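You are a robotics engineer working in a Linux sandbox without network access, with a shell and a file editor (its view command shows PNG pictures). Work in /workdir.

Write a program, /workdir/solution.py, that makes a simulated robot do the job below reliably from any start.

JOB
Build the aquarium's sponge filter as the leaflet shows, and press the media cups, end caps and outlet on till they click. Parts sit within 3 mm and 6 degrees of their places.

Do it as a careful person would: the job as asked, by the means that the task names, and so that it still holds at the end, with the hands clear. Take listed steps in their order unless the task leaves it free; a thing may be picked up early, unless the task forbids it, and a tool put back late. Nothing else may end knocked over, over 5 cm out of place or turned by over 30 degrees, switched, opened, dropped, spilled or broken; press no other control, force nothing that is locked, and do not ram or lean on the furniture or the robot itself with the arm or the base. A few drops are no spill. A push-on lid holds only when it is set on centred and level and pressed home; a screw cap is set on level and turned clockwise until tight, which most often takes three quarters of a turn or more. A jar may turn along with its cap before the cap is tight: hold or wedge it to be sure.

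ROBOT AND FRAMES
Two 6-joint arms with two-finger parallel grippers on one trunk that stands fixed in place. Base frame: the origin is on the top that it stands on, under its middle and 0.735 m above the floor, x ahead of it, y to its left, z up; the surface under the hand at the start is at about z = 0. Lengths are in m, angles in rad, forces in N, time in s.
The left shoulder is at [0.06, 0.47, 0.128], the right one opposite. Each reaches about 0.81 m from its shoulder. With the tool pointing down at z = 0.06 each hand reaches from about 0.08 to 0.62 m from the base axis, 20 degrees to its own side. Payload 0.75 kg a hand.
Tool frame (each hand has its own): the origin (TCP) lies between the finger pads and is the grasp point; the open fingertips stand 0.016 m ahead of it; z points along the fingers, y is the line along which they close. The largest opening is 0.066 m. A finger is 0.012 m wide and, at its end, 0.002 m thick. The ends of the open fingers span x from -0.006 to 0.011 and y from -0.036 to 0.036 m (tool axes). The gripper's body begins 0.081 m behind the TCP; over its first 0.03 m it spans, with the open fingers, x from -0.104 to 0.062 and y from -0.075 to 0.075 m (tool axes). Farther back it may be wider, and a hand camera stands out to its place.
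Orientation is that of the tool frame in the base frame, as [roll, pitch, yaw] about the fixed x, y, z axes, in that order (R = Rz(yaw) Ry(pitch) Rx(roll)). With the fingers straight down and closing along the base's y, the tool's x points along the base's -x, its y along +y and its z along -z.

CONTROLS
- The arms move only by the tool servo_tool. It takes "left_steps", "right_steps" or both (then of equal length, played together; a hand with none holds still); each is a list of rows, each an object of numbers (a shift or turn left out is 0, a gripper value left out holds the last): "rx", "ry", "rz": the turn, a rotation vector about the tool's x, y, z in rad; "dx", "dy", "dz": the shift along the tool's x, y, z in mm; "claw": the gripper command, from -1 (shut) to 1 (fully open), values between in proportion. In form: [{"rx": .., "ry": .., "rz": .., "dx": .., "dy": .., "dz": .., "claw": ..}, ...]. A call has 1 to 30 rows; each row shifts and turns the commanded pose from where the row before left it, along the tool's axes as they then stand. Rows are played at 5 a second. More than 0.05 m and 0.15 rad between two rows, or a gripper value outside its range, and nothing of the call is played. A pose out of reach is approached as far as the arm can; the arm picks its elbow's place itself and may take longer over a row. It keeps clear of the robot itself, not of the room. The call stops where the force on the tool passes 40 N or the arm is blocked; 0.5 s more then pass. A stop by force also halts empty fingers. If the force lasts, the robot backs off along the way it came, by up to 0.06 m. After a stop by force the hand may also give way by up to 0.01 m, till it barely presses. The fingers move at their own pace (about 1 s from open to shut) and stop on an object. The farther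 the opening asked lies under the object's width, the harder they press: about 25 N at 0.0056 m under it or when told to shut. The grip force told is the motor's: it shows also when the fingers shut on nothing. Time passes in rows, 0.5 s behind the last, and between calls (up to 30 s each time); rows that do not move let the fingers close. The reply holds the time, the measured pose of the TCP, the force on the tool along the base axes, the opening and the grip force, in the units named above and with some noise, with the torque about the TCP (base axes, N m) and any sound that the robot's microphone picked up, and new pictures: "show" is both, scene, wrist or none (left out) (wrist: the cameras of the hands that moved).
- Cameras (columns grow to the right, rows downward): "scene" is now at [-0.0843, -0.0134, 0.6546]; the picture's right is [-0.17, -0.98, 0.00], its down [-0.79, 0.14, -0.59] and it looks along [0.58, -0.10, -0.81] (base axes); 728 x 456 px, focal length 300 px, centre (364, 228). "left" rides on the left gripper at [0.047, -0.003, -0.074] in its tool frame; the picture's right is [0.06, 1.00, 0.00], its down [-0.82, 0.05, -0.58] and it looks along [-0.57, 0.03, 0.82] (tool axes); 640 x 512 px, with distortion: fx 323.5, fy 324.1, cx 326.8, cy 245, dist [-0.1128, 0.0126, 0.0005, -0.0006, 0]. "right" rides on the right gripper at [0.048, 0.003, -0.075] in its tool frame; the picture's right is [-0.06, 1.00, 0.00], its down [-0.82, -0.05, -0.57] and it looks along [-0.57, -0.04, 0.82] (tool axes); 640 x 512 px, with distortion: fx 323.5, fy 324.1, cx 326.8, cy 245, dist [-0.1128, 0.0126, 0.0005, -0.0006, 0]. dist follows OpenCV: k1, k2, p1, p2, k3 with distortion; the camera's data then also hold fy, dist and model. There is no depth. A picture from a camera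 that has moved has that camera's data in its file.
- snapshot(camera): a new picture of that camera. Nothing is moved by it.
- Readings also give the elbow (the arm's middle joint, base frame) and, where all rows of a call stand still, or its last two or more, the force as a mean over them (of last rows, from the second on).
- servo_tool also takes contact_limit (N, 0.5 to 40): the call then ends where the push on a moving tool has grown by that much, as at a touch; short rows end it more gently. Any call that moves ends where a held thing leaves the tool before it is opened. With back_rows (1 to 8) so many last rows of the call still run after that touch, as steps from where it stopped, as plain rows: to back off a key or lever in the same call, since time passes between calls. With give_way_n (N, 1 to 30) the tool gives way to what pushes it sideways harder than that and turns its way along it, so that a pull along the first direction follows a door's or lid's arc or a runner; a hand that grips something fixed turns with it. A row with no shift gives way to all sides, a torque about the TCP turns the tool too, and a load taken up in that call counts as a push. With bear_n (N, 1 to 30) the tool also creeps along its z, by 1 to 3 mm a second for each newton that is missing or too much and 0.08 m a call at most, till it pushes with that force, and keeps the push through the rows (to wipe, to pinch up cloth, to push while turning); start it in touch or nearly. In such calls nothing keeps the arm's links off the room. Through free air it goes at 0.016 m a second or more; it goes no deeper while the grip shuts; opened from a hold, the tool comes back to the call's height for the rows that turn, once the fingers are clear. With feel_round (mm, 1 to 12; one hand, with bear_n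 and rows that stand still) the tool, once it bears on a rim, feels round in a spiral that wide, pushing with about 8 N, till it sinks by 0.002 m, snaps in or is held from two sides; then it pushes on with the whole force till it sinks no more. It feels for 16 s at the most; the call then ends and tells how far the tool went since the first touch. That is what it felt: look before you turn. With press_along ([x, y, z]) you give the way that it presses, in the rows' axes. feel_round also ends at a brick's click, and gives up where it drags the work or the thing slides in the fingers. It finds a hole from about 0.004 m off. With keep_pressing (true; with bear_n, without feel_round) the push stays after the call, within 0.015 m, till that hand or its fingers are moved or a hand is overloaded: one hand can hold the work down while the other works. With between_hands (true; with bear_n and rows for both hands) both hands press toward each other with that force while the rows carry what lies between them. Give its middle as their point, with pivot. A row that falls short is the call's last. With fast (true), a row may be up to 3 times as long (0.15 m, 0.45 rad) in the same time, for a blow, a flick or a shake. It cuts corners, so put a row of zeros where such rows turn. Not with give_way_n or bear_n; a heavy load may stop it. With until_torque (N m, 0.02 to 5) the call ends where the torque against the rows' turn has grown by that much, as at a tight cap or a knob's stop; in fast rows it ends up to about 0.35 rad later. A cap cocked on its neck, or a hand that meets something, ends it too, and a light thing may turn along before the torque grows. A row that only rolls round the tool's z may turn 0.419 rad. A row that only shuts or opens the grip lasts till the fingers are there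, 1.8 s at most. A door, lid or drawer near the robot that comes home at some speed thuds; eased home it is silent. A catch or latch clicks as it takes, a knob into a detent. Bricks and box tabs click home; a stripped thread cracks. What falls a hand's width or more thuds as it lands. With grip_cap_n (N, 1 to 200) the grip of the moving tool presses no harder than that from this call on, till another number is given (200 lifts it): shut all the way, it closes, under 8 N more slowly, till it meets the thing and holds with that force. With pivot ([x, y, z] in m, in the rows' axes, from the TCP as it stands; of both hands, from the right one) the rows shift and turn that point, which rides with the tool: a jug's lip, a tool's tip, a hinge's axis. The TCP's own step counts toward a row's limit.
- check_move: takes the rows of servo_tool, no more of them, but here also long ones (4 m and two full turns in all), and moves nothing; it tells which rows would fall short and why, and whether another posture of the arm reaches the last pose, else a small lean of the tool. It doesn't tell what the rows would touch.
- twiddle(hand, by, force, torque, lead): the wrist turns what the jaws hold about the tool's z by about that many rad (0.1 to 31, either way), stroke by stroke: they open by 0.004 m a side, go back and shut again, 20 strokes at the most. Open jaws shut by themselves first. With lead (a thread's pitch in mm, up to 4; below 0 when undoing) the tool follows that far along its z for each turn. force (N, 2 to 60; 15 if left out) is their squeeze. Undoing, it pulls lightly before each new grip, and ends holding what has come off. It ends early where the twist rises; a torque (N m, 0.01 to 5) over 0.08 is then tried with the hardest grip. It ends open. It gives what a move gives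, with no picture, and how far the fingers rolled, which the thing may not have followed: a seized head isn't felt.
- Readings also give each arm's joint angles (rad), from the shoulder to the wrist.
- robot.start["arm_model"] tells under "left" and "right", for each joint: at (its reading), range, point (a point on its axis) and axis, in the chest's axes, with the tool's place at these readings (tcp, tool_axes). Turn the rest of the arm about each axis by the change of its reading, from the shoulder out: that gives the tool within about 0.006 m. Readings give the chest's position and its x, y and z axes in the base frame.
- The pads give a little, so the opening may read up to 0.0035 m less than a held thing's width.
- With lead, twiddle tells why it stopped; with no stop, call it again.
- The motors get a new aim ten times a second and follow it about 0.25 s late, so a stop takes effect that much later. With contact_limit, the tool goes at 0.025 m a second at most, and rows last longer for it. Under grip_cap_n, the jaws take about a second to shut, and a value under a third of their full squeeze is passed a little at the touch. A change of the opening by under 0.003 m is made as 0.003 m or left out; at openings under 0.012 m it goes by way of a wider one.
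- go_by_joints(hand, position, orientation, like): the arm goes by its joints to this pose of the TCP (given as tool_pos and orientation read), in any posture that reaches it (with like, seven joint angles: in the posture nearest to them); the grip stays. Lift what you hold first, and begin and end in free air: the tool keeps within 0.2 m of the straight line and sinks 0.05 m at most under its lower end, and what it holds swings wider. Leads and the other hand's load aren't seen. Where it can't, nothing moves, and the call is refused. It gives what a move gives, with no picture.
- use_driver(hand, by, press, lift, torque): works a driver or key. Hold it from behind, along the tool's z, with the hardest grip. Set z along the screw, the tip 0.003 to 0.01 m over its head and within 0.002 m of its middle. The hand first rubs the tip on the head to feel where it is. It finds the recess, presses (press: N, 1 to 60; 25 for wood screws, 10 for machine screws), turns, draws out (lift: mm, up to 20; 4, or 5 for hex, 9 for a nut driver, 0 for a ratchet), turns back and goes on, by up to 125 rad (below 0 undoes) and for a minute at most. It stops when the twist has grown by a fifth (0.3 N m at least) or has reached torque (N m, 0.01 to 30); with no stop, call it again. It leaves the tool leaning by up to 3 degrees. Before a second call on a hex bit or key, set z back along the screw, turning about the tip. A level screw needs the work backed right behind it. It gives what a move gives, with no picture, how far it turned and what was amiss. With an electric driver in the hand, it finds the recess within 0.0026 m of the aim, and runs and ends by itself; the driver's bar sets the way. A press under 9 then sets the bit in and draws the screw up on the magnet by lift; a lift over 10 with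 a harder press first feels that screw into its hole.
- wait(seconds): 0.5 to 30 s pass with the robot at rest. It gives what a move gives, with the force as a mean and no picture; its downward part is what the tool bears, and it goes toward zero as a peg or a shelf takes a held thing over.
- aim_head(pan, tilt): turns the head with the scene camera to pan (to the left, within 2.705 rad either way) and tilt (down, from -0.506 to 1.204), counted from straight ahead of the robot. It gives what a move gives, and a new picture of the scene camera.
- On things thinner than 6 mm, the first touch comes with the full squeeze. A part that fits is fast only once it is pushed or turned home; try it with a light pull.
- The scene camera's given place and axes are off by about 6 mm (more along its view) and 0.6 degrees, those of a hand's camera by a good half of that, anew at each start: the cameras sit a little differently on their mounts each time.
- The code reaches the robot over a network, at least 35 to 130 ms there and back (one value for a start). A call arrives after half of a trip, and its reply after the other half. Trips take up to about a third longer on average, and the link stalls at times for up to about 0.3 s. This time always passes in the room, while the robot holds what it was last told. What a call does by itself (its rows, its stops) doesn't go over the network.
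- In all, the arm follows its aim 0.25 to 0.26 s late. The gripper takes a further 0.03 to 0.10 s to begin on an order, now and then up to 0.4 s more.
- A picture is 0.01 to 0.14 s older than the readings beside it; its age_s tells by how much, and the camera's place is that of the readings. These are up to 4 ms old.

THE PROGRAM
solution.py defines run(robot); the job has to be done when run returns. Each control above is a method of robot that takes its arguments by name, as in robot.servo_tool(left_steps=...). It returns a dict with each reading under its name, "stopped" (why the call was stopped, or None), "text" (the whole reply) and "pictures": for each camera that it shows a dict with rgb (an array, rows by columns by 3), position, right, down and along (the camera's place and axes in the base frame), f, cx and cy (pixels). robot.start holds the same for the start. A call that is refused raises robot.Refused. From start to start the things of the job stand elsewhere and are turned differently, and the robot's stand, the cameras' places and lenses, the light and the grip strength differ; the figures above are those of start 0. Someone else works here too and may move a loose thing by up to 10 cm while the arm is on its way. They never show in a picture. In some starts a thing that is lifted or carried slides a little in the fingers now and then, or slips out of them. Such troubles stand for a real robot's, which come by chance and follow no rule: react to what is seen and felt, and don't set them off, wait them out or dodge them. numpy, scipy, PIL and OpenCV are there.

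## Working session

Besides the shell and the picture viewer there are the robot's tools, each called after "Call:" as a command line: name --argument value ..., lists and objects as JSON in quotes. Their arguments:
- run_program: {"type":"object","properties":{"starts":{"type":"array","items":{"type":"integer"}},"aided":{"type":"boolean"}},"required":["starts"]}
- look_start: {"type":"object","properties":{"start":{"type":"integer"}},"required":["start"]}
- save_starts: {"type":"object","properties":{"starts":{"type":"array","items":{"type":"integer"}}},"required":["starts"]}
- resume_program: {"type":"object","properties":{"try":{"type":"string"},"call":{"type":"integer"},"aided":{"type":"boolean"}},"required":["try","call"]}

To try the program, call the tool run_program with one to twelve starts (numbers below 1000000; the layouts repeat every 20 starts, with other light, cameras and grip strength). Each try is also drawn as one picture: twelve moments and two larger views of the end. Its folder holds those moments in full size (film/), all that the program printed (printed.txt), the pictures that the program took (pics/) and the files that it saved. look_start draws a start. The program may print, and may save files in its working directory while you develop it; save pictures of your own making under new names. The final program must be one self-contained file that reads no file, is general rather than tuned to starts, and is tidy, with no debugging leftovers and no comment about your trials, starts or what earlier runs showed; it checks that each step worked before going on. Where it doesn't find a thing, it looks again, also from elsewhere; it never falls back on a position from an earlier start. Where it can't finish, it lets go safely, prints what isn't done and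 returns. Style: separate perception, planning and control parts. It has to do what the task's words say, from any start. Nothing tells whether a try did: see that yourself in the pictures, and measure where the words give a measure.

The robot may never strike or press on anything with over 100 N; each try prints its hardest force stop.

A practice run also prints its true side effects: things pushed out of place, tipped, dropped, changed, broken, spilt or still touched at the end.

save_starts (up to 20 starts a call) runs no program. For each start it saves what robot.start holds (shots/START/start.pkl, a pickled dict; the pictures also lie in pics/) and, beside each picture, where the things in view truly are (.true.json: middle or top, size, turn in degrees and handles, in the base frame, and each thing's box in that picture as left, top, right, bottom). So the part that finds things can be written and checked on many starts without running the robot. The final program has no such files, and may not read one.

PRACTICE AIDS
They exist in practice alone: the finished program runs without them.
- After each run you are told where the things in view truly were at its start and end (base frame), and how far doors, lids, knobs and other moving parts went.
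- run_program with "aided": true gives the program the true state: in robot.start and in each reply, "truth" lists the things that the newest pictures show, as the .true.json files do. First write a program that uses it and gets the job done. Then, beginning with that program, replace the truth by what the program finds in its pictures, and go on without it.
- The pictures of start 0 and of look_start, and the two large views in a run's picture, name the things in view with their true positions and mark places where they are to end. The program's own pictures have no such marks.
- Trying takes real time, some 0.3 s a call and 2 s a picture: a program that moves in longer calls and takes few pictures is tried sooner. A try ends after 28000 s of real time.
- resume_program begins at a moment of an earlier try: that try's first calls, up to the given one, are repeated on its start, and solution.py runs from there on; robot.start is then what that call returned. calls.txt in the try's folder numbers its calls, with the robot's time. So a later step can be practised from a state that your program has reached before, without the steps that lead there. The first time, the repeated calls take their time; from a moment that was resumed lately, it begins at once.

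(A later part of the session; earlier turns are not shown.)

Call:
run_program --starts '[310,311,312,313,314,315,316,317,318,319]'

```text
start 310: the program ran to its end; ended at 816 s after 352 calls; force stops 0; side effects: none; picture: runs/046_start310/film.png
truly, at the start (base frame, m): strainer middle [0.342, 0.126, 0.052], turned 148.0 degrees; filter sponge middle [0.471, 0.303, 0.039], turned 54.0 degrees; strainer middle [0.487, -0.244, 0.052], turned 169.0 degrees; filter sponge middle [0.462, -0.346, 0.039], turned 152.0 degrees; lift tube middle [0.47, 0.055, 0.089], turned -90.0 degrees; media cup middle [0.49, 0.145, 0.032], turned -43.0 degrees; end cap middle [0.397, 0.316, 0.018], turned 115.0 degrees; media cup middle [0.486, -0.051, 0.032], turned 106.0 degrees; end cap middle [0.287, -0.317, 0.018], turned -132.0 degrees; outlet middle [0.42, -0.235, 0.021], turned 81.0 degrees; weighted filter foot middle [0.34, -0.015, 0.026], turned -90.0 degrees; work board middle [0.362, -0.015, 0.012], turned -90.0 degrees; leaflet middle [0.663, -0.128, 0.133], turned -89.0 degrees
truly, at the end (base frame, m): filter sponge middle [0.338, 0.049, 0.113], turned 27.0 degrees; filter sponge middle [0.338, -0.08, 0.113], turned 179.0 degrees; lift tube middle [0.338, -0.015, 0.113], turned -162.0 degrees; media cup middle [0.338, -0.079, 0.056], turned -50.0 degrees; end cap middle [0.338, 0.049, 0.152], turned 160.0 degrees; media cup middle [0.338, 0.049, 0.056], turned 117.0 degrees; end cap middle [0.338, -0.079, 0.152], turned 67.0 degrees; outlet middle [0.331, -0.015, 0.199], turned -88.0 degrees; weighted filter foot middle [0.338, -0.015, 0.026], turned -90.0 degrees; work board middle [0.362, -0.015, 0.012], turned -90.0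 degrees

start 311: the program ran to its end; ended at 934 s after 404 calls; force stops 0; side effects: none; picture: runs/046_start311/film.png
truly, at the start (base frame, m): strainer middle [0.33, 0.115, 0.052], turned 103.0 degrees; filter sponge middle [0.31, 0.312, 0.039], turned 135.0 degrees; strainer middle [0.273, -0.088, 0.052], turned -66.0 degrees; filter sponge middle [0.324, -0.341, 0.039], turned -105.0 degrees; lift tube middle [0.469, 0.055, 0.089], turned -90.0 degrees; media cup middle [0.34, 0.178, 0.032], turned -101.0 degrees; end cap middle [0.313, 0.24, 0.018], turned -54.0 degrees; media cup middle [0.475, -0.098, 0.032], turned 42.0 degrees; end cap middle [0.409, -0.342, 0.018], turned 5.0 degrees; outlet middle [0.457, -0.186, 0.021], turned -14.0 degrees; weighted filter foot middle [0.34, -0.015, 0.026], turned -90.0 degrees; work board middle [0.362, -0.015, 0.012], turned -90.0 degrees; leaflet middle [0.659, -0.055, 0.133], turned -91.0 degrees
truly, at the end (base frame, m): filter sponge middle [0.336, 0.05, 0.113], turned -63.0 degrees; filter sponge middle [0.335, -0.078, 0.113], turned 134.0 degrees; lift tube middle [0.336, -0.014, 0.113], turned -111.0 degrees; media cup middle [0.336, -0.078, 0.056], turned -34.0 degrees; end cap middle [0.336, 0.05, 0.152], turned 96.0 degrees; media cup middle [0.336, 0.05, 0.056], turned 59.0 degrees; end cap middle [0.335, -0.078, 0.152], turned -179.0 degrees; outlet middle [0.33, -0.014, 0.199], turned -90.0 degrees; weighted filter foot middle [0.336, -0.014, 0.026], turned -90.0 degrees; work board middle [0.362, -0.015, 0.012], turned -90.0 degrees
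the media cup is not where it was
the strainer is not seen in the hand

start 312: the program ran to its end; ended at 929 s after 400 calls; force stops 0; side effects: none; picture: runs/046_start312/film.png
truly, at the start (base frame, m): strainer middle [0.448, 0.221, 0.052], turned -174.0 degrees; filter sponge middle [0.436, 0.313, 0.039], turned 38.0 degrees; strainer middle [0.508, 0.024, 0.052], turned -171.0 degrees; filter sponge middle [0.385, -0.327, 0.039], turned -102.0 degrees; lift tube middle [0.469, 0.105, 0.089], turned -90.0 degrees; media cup middle [0.316, 0.232, 0.032], turned 13.0 degrees; end cap middle [0.285, 0.384, 0.018], turned -73.0 degrees; media cup middle [0.293, -0.178, 0.032], turned 76.0 degrees; end cap middle [0.498, -0.231, 0.018], turned -139.0 degrees; outlet middle [0.453, -0.007, 0.021], turned -122.0 degrees; weighted filter foot middle [0.339, 0.035, 0.026], turned -90.0 degrees; work board middle [0.362, 0.035, 0.012], turned -90.0 degrees; leaflet middle [0.642, -0.028, 0.133], turned -91.0 degrees
truly, at the end (base frame, m): filter sponge middle [0.338, 0.099, 0.113], turned 35.0 degrees; filter sponge middle [0.337, -0.03, 0.113], turned 130.0 degrees; lift tube middle [0.338, 0.035, 0.113], turned -94.0 degrees; media cup middle [0.338, -0.029, 0.056], turned -139.0 degrees; end cap middle [0.338, 0.099, 0.152], turned 169.0 degrees; media cup middle [0.338, 0.099, 0.056], turned -53.0 degrees; end cap middle [0.338, -0.029, 0.152], turned -178.0 degrees; outlet middle [0.332, 0.035, 0.199], turned -92.0 degrees; weighted filter foot middle [0.338, 0.035, 0.026], turned -90.0 degrees; work board middle [0.362, 0.035, 0.012], turned -90.0 degrees

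start 313: the program ran to its end; ended at 858 s after 359 calls; force stops 0; side effects: none; picture: runs/046_start313/film.png
truly, at the start (base frame, m): strainer middle [0.504, 0.097, 0.052], turned -173.0 degrees; filter sponge middle [0.47, 0.216, 0.039], turned 33.0 degrees; strainer middle [0.489, -0.219, 0.02], turned -147.0 degrees; filter sponge middle [0.454, -0.344, 0.039], turned -19.0 degrees; lift tube middle [0.469, 0.055, 0.089], turned -90.0 degrees; media cup middle [0.279, 0.16, 0.032], turned -90.0 degrees; end cap middle [0.334, 0.345, 0.018], turned -140.0 degrees; media cup middle [0.469, -0.092, 0.032], turned 154.0 degrees; end cap middle [0.353, -0.322, 0.018], turned -145.0 degrees; outlet middle [0.507, -0.157, 0.021], turned -90.0 degrees; weighted filter foot middle [0.34, -0.015, 0.026], turned -90.0 degrees; work board middle [0.362, -0.015, 0.012], turned -90.0 degrees; leaflet middle [0.656, -0.014, 0.133], turned -89.0 degrees
truly, at the end (base frame, m): filter sponge middle [0.336, 0.051, 0.113], turned -2.0 degrees; filter sponge middle [0.336, -0.078, 0.113], turned 6.0 degrees; lift tube middle [0.336, -0.014, 0.113], turned -72.0 degrees; media cup middle [0.336, -0.078, 0.056], turned -108.0 degrees; end cap middle [0.336, 0.051, 0.152], turned 24.0 degrees; media cup middle [0.336, 0.05, 0.056], turned 171.0 degrees; end cap middle [0.336, -0.078, 0.152], turned -74.0 degrees; outlet middle [0.33, -0.014, 0.199], turned -88.0 degrees; weighted filter foot middle [0.336, -0.014, 0.026], turned -90.0 degrees; work board middle [0.362, -0.015, 0.012], turned -90.0 degrees

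start 314: the program ran to its end; ended at 904 s after 380 calls; force stops 0; side effects: none; picture: runs/046_start314/film.png
truly, at the start (base frame, m): strainer middle [0.432, 0.098, 0.052], turned 82.0 degrees; filter sponge middle [0.422, 0.334, 0.039], turned 98.0 degrees; strainer middle [0.272, -0.041, 0.052], turned -27.0 degrees; filter sponge middle [0.387, -0.338, 0.039], turned -26.0 degrees; lift tube middle [0.469, 0.055, 0.089], turned -90.0 degrees; media cup middle [0.324, 0.181, 0.032], turned -164.0 degrees; end cap middle [0.312, 0.355, 0.018], turned -157.0 degrees; media cup middle [0.452, -0.234, 0.032], turned 177.0 degrees; end cap middle [0.282, -0.312, 0.018], turned -170.0 degrees; outlet middle [0.372, -0.224, 0.022], turned 71.0 degrees; weighted filter foot middle [0.34, -0.015, 0.026], turned -90.0 degrees; work board middle [0.362, -0.015, 0.012], turned -90.0 degrees; leaflet middle [0.666, -0.027, 0.133], turned -91.0 degrees
truly, at the end (base frame, m): filter sponge middle [0.337, 0.05, 0.113], turned -116.0 degrees; filter sponge middle [0.337, -0.079, 0.113], turned -152.0 degrees; lift tube middle [0.337, -0.014, 0.113], turned -161.0 degrees; media cup middle [0.337, -0.078, 0.056], turned -34.0 degrees; end cap middle [0.337, 0.05, 0.152], turned 12.0 degrees; media cup middle [0.337, 0.05, 0.056], turned -175.0 degrees; end cap middle [0.337, -0.078, 0.152], turned -88.0 degrees; outlet middle [0.331, -0.015, 0.199], turned -88.0 degrees; weighted filter foot middle [0.337, -0.014, 0.026], turned -90.0 degrees; work board middle [0.362, -0.015, 0.012], turned -90.0 degrees

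start 315: the program ran to its end; ended at 857 s after 369 calls; force stops 0; side effects: none; picture: runs/046_start315/film.png
truly, at the start (base frame, m): strainer middle [0.444, 0.2, 0.052], turned -11.0 degrees; filter sponge middle [0.368, 0.387, 0.039], turned -128.0 degrees; strainer middle [0.272, 0.034, 0.052], turned -68.0 degrees; filter sponge middle [0.339, -0.301, 0.039], turned 102.0 degrees; lift tube middle [0.469, 0.105, 0.089], turned -90.0 degrees; media cup middle [0.325, 0.207, 0.032], turned 70.0 degrees; end cap middle [0.295, 0.34, 0.018], turned 135.0 degrees; media cup middle [0.502, -0.019, 0.032], turned -31.0 degrees; end cap middle [0.35, -0.231, 0.018], turned -28.0 degrees; outlet middle [0.435, -0.097, 0.021], turned -47.0 degrees; weighted filter foot middle [0.34, 0.035, 0.026], turned -90.0 degrees; work board middle [0.362, 0.035, 0.012], turned -90.0 degrees; leaflet middle [0.662, 0.008, 0.133], turned -88.0 degrees
truly, at the end (base frame, m): filter sponge middle [0.336, 0.099, 0.113], turned -4.0 degrees; filter sponge middle [0.336, -0.029, 0.113], turned -39.0 degrees; lift tube middle [0.336, 0.035, 0.113], turned 161.0 degrees; media cup middle [0.336, -0.029, 0.056], turned -93.0 degrees; end cap middle [0.336, 0.099, 0.152], turned 52.0 degrees; media cup middle [0.336, 0.099, 0.056], turned 1.0 degrees; end cap middle [0.336, -0.029, 0.152], turned -175.0 degrees; outlet middle [0.33, 0.035, 0.199], turned -88.0 degrees; weighted filter foot middle [0.336, 0.035, 0.026], turned -90.0 degrees; work board middle [0.362, 0.035, 0.012], turned -90.0 degrees

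start 316: the program ran to its end; ended at 893 s after 379 calls; force stops 0; side effects: none; picture: runs/046_start316/film.png
truly, at the start (base frame, m): strainer middle [0.339, -0.172, 0.052], turned -142.0 degrees; filter sponge middle [0.393, 0.323, 0.039], turned -40.0 degrees; strainer middle [0.408, -0.026, 0.052], turned 96.0 degrees; filter sponge middle [0.439, -0.312, 0.039], turned 25.0 degrees; lift tube middle [0.469, 0.055, 0.089], turned -90.0 degrees; media cup middle [0.315, 0.162, 0.032], turned -147.0 degrees; end cap middle [0.299, 0.279, 0.018], turned -104.0 degrees; media cup middle [0.465, -0.09, 0.032], turned -98.0 degrees; end cap middle [0.365, -0.348, 0.018], turned 91.0 degrees; outlet middle [0.503, -0.2, 0.021], turned 11.0 degrees; weighted filter foot middle [0.34, -0.015, 0.026], turned -90.0 degrees; work board middle [0.362, -0.015, 0.012], turned -90.0 degrees; leaflet middle [0.653, 0.055, 0.133], turned -91.0 degrees
truly, at the end (base frame, m): filter sponge middle [0.337, 0.048, 0.113], turned 88.0 degrees; filter sponge middle [0.337, -0.079, 0.113], turned 68.0 degrees; lift tube middle [0.337, -0.016, 0.113], turned -68.0 degrees; media cup middle [0.338, -0.08, 0.056], turned -151.0 degrees; end cap middle [0.337, 0.049, 0.152], turned -1.0 degrees; media cup middle [0.337, 0.048, 0.056], turned -80.0 degrees; end cap middle [0.337, -0.079, 0.152], turned 41.0 degrees; outlet middle [0.331, -0.016, 0.199], turned -88.0 degrees; weighted filter foot middle [0.337, -0.016, 0.026], turned -90.0 degrees; work board middle [0.362, -0.015, 0.012], turned -90.0 degrees

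start 317: the program ran to its end; ended at 928 s after 401 calls; force stops 0; side effects: none; picture: runs/046_start317/film.png
truly, at the start (base frame, m): strainer middle [0.491, 0.096, 0.052], turned -67.0 degrees; filter sponge middle [0.398, 0.419, 0.039], turned -96.0 degrees; strainer middle [0.299, -0.11, 0.052], turned -149.0 degrees; filter sponge middle [0.426, -0.264, 0.039], turned 157.0 degrees; lift tube middle [0.469, 0.155, 0.089], turned -90.0 degrees; media cup middle [0.282, 0.3, 0.032], turned 32.0 degrees; end cap middle [0.496, 0.358, 0.018], turned -130.0 degrees; media cup middle [0.446, -0.012, 0.032], turned -41.0 degrees; end cap middle [0.309, -0.219, 0.018], turned -147.0 degrees; outlet middle [0.472, -0.114, 0.021], turned 32.0 degrees; weighted filter foot middle [0.34, 0.085, 0.026], turned -90.0 degrees; work board middle [0.362, 0.085, 0.012], turned -90.0 degrees; leaflet middle [0.655, 0.044, 0.133], turned -87.0 degrees
truly, at the end (base frame, m): filter sponge middle [0.338, 0.148, 0.113], turned 49.0 degrees; filter sponge middle [0.338, 0.021, 0.113], turned -165.0 degrees; lift tube middle [0.338, 0.084, 0.113], turned 85.0 degrees; media cup middle [0.338, 0.148, 0.056], turned 15.0 degrees; end cap middle [0.338, 0.148, 0.152], turned 102.0 degrees; media cup middle [0.338, 0.02, 0.056], turned -34.0 degrees; end cap middle [0.338, 0.021, 0.152], turned 126.0 degrees; outlet middle [0.332, 0.084, 0.199], turned -88.0 degrees; weighted filter foot middle [0.338, 0.084, 0.026], turned -90.0 degrees; work board middle [0.362, 0.085, 0.012], turned -90.0 degrees

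start 318: the program ran to its end; ended at 919 s after 393 calls; force stops 0; side effects: none; picture: runs/046_start318/film.png
truly, at the start (base frame, m): strainer middle [0.389, 0.063, 0.052], turned 85.0 degrees; filter sponge middle [0.501, 0.188, 0.039], turned 117.0 degrees; strainer middle [0.411, -0.012, 0.052], turned 60.0 degrees; filter sponge middle [0.295, -0.358, 0.039], turned -76.0 degrees; lift tube middle [0.469, 0.005, 0.089], turned -90.0 degrees; media cup middle [0.279, 0.11, 0.032], turned -90.0 degrees; end cap middle [0.329, 0.264, 0.018], turned 160.0 degrees; media cup middle [0.3, -0.223, 0.032], turned -120.0 degrees; end cap middle [0.392, -0.397, 0.018], turned 77.0 degrees; outlet middle [0.419, -0.109, 0.021], turned -57.0 degrees; weighted filter foot middle [0.34, -0.065, 0.026], turned -90.0 degrees; work board middle [0.362, -0.065, 0.012], turned -90.0 degrees; leaflet middle [0.659, -0.089, 0.133], turned -90.0 degrees
truly, at the end (base frame, m): filter sponge middle [0.338, -0.002, 0.113], turned 93.0 degrees; filter sponge middle [0.338, -0.129, 0.113], turned 112.0 degrees; lift tube middle [0.338, -0.066, 0.113], turned -67.0 degrees; media cup middle [0.338, -0.002, 0.056], turned -104.0 degrees; end cap middle [0.338, -0.13, 0.152], turned -133.0 degrees; media cup middle [0.338, -0.13, 0.056], turned -145.0 degrees; end cap middle [0.338, -0.002, 0.152], turned 1.0 degrees; outlet middle [0.332, -0.066, 0.199], turned -89.0 degrees; weighted filter foot middle [0.338, -0.066, 0.026], turned -90.0 degrees; work board middle [0.362, -0.065, 0.012], turned -90.0 degrees

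start 319: the program ran to its end; ended at 875 s after 378 calls; force stops 0; side effects: none; picture: runs/046_start319/film.png
truly, at the start (base frame, m): strainer middle [0.489, -0.061, 0.052], turned -48.0 degrees; filter sponge middle [0.306, 0.175, 0.039], turned 81.0 degrees; strainer middle [0.469, -0.12, 0.052], turned 151.0 degrees; filter sponge middle [0.425, -0.296, 0.039], turned 123.0 degrees; lift tube middle [0.469, 0.005, 0.089], turned -90.0 degrees; media cup middle [0.485, 0.15, 0.032], turned -80.0 degrees; end cap middle [0.366, 0.259, 0.018], turned -172.0 degrees; media cup middle [0.292, -0.287, 0.032], turned 80.0 degrees; end cap middle [0.319, -0.416, 0.018], turned -79.0 degrees; outlet middle [0.421, -0.101, 0.021], turned 96.0 degrees; weighted filter foot middle [0.34, -0.065, 0.026], turned -90.0 degrees; work board middle [0.362, -0.065, 0.012], turned -90.0 degrees; leaflet middle [0.656, -0.077, 0.133], turned -93.0 degrees
truly, at the end (base frame, m): filter sponge middle [0.335, -0.001, 0.113], turned 91.0 degrees; filter sponge middle [0.336, -0.129, 0.113], turned 143.0 degrees; lift tube middle [0.336, -0.066, 0.113], turned -92.0 degrees; media cup middle [0.335, -0.001, 0.056], turned -104.0 degrees; end cap middle [0.335, -0.001, 0.152], turned -8.0 degrees; media cup middle [0.336, -0.129, 0.056], turned 127.0 degrees; end cap middle [0.336, -0.129, 0.152], turned -6.0 degrees; outlet middle [0.33, -0.066, 0.199], turned -88.0 degrees; weighted filter foot middle [0.336, -0.065, 0.026], turned -90.0 degrees; work board middle [0.362, -0.065, 0.012], turned -90.0 degrees
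```

```bash
cd /workdir/runs; ls 046_start311 | head; head -c 700 046_start311/calls.txt; echo; for d in 045_start* 046_start*; do echo $d $(grep -o -i "heard[^;.]*" $d/calls.txt | sort | uniq -c | tr '\n' ' ') "|" $(cat $d/printed.txt | tr '\n' ';' | cut -c1-100); done
```

```text
calls.txt
film
film.png
pics
printed.txt
solution.py
1 13.3 s servo_tool
2 17.5 s servo_tool
3 17.5 s snapshot
4 21.7 s servo_tool
5 21.7 s snapshot
6 25.1 s servo_tool
7 25.1 s snapshot
8 28.2 s servo_tool
9 32.0 s servo_tool
10 32.1 s snapshot
11 37.6 s servo_tool
12 37.6 s snapshot
13 43.0 s servo_tool
14 43.1 s snapshot
15 55.1 s servo_tool
16 55.1 s snapshot
17 65.6 s servo_tool
18 65.6 s snapshot
19 68.7 s servo_tool
20 68.7 s snapshot
21 71.2 s servo_tool
22 72.4 s servo_tool
23 74.1 s servo_tool
24 75.8 s servo_tool
25 75.9 s snapshot
26 78.8 s servo_tool
27 84.5 s servo_tool
28 84.5 s snapshot
29 84.8 s snapshot
30 86.6 s servo_tool
31 88.0 s servo_tool
32 88.0 s snapshot
33 88.2 s snapshot
34 89.7 s servo_tool
35 90.9 s servo_tool
36
045_start300 |
045_start301 | the right arm stopped in row 6 (right hand): the held thing left the tool; the commanded pose is now
045_start302 |
045_start303 |
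045_start304 | the end cap is not where it was;
045_start305 |
045_start306 |
045_start307 |
045_start308 |
045_start309 |
046_start310 |
046_start311 | the media cup is not where it was;the strainer is not seen in the hand;
046_start312 |
046_start313 |
046_start314 |
046_start315 |
046_start316 |
046_start317 |
046_start318 |
046_start319 |
```

View /workdir/runs/046_start311/film.png

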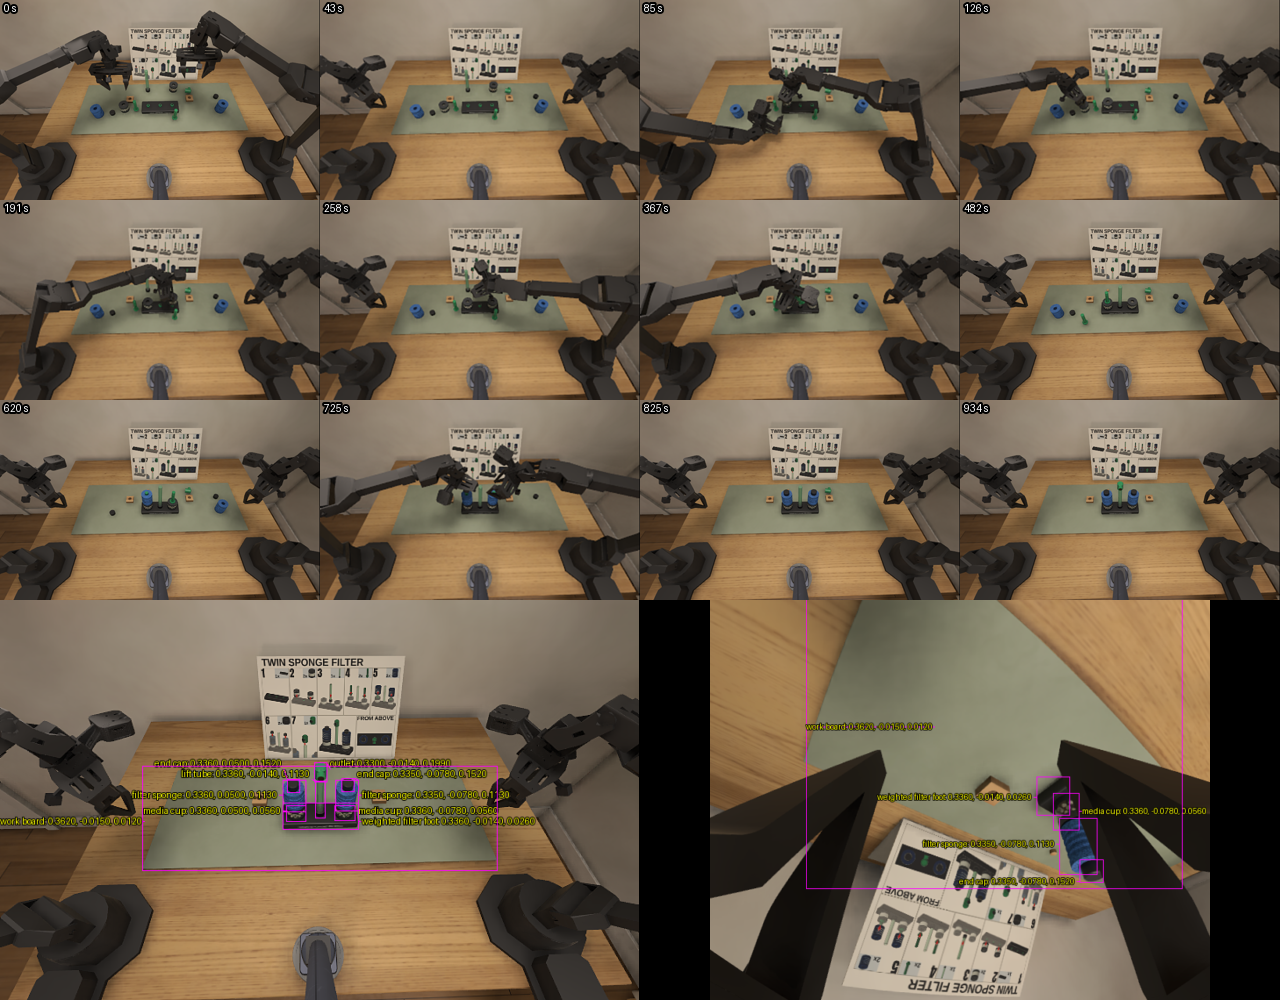

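```bash
cd /workdir; grep -n "#" solution.py | grep -v "# =====" | cut -c1-150; grep -n -i "trial\|start [0-9]\|debug\|todo\|earlier run\|truth" solution.py; grep -c print solution.py; grep -n "print(" solution.py | cut -c1-150; cmp solution.py runs/046_start319/solution.py && cmp solution.py runs/045_start300/solution.py && echo same
```

```text
28:# Geometry.  Poses are 4 x 4 matrices; a twist is (shift, turn).
118:# Models: every thing is a few convex solids of known size and colour.
121:# Paints as (brightness, greenness, blueness), counted from the board's: see shade().
365:# Perception, part 1: matching a model's outline to a picture.
613:# Perception, part 2: one Kalman filter for the poses of arms, cameras and things.
854:# Perception, part 3: finding things whose place is not known.
1019:# Perception, part 4: what is known about the robot and the things round it.
1266:        # A missing part may be what hides a fitted one, so these are doubted only when nothing is missing.
1327:# Planning: how to hold a part, with which arm, from where to watch, and the way there.
1687:# Control, part 1: moving a soft arm exactly.
1813:# Control, part 2: the job, step by step.
1839:    # ---- moving
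1872:    # ---- looking
1925:    # ---- handling
2124:    # ---- the course of the work
516:        """Mean likeness of the chosen points under each of many trial moves (trials x n x 2)."""
586:        trials = random.normal(size=(count, 6)) * np.where(sizes > blurs[0] / 3, 1.35, 0)
588:            moves = (trials.astype(np.float32) @ motion.T).reshape(len(trials), -1, 2)
589:            merit = outline.rate(moves, chosen, blur) - 0.004 * (trials ** 2).sum(1)
590:            best = trials[np.argsort(-merit)[:20]]
592:            trials = np.vstack([best, (best + jitter).reshape(-1, 6)])
718:    `ends_told` tells that it is known by trial which of its like-looking ends is the top.
940:        trials = np.array([(*spot, yaw) for spot in spots for yaw in yaws]).reshape(-1, 3)
941:        if not len(trials):
944:        def frames(trials):
945:            lifts = np.c_[trials[:, :2], self.level(kind, trials)]
946:            return shifted(about(Z, trials[:, 2]) @ rest, lifts)
948:        def gains_of(trials):
949:            return np.concatenate([self._rough_gains(kind, frames(trials[first:first + 1000]))
950:                                   for first in range(0, len(trials), 1000)])
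952:        random, gains, guesses = np.random.default_rng(0), gains_of(trials), []
954:            best = trials[gains.argmax()]
955:            turned = np.cos(trials[:, 2] - best[2]) < 0.5
956:            gains[(np.linalg.norm(trials[:, :2] - best[:2], axis=1) < kind.reach) & ~turned] = 0
5
2108:            print("the %s seems to be upside down" % body.kind.name)
2113:        print("the %s is on its place, but it is not sure that it is home" % body.kind.name)
2121:                print("the %s has been pushed out of its seat" % body.kind.name)
2214:            print(trouble)
2243:            print("not done: the %s is not home on its place" % step.kind.name)
same
```

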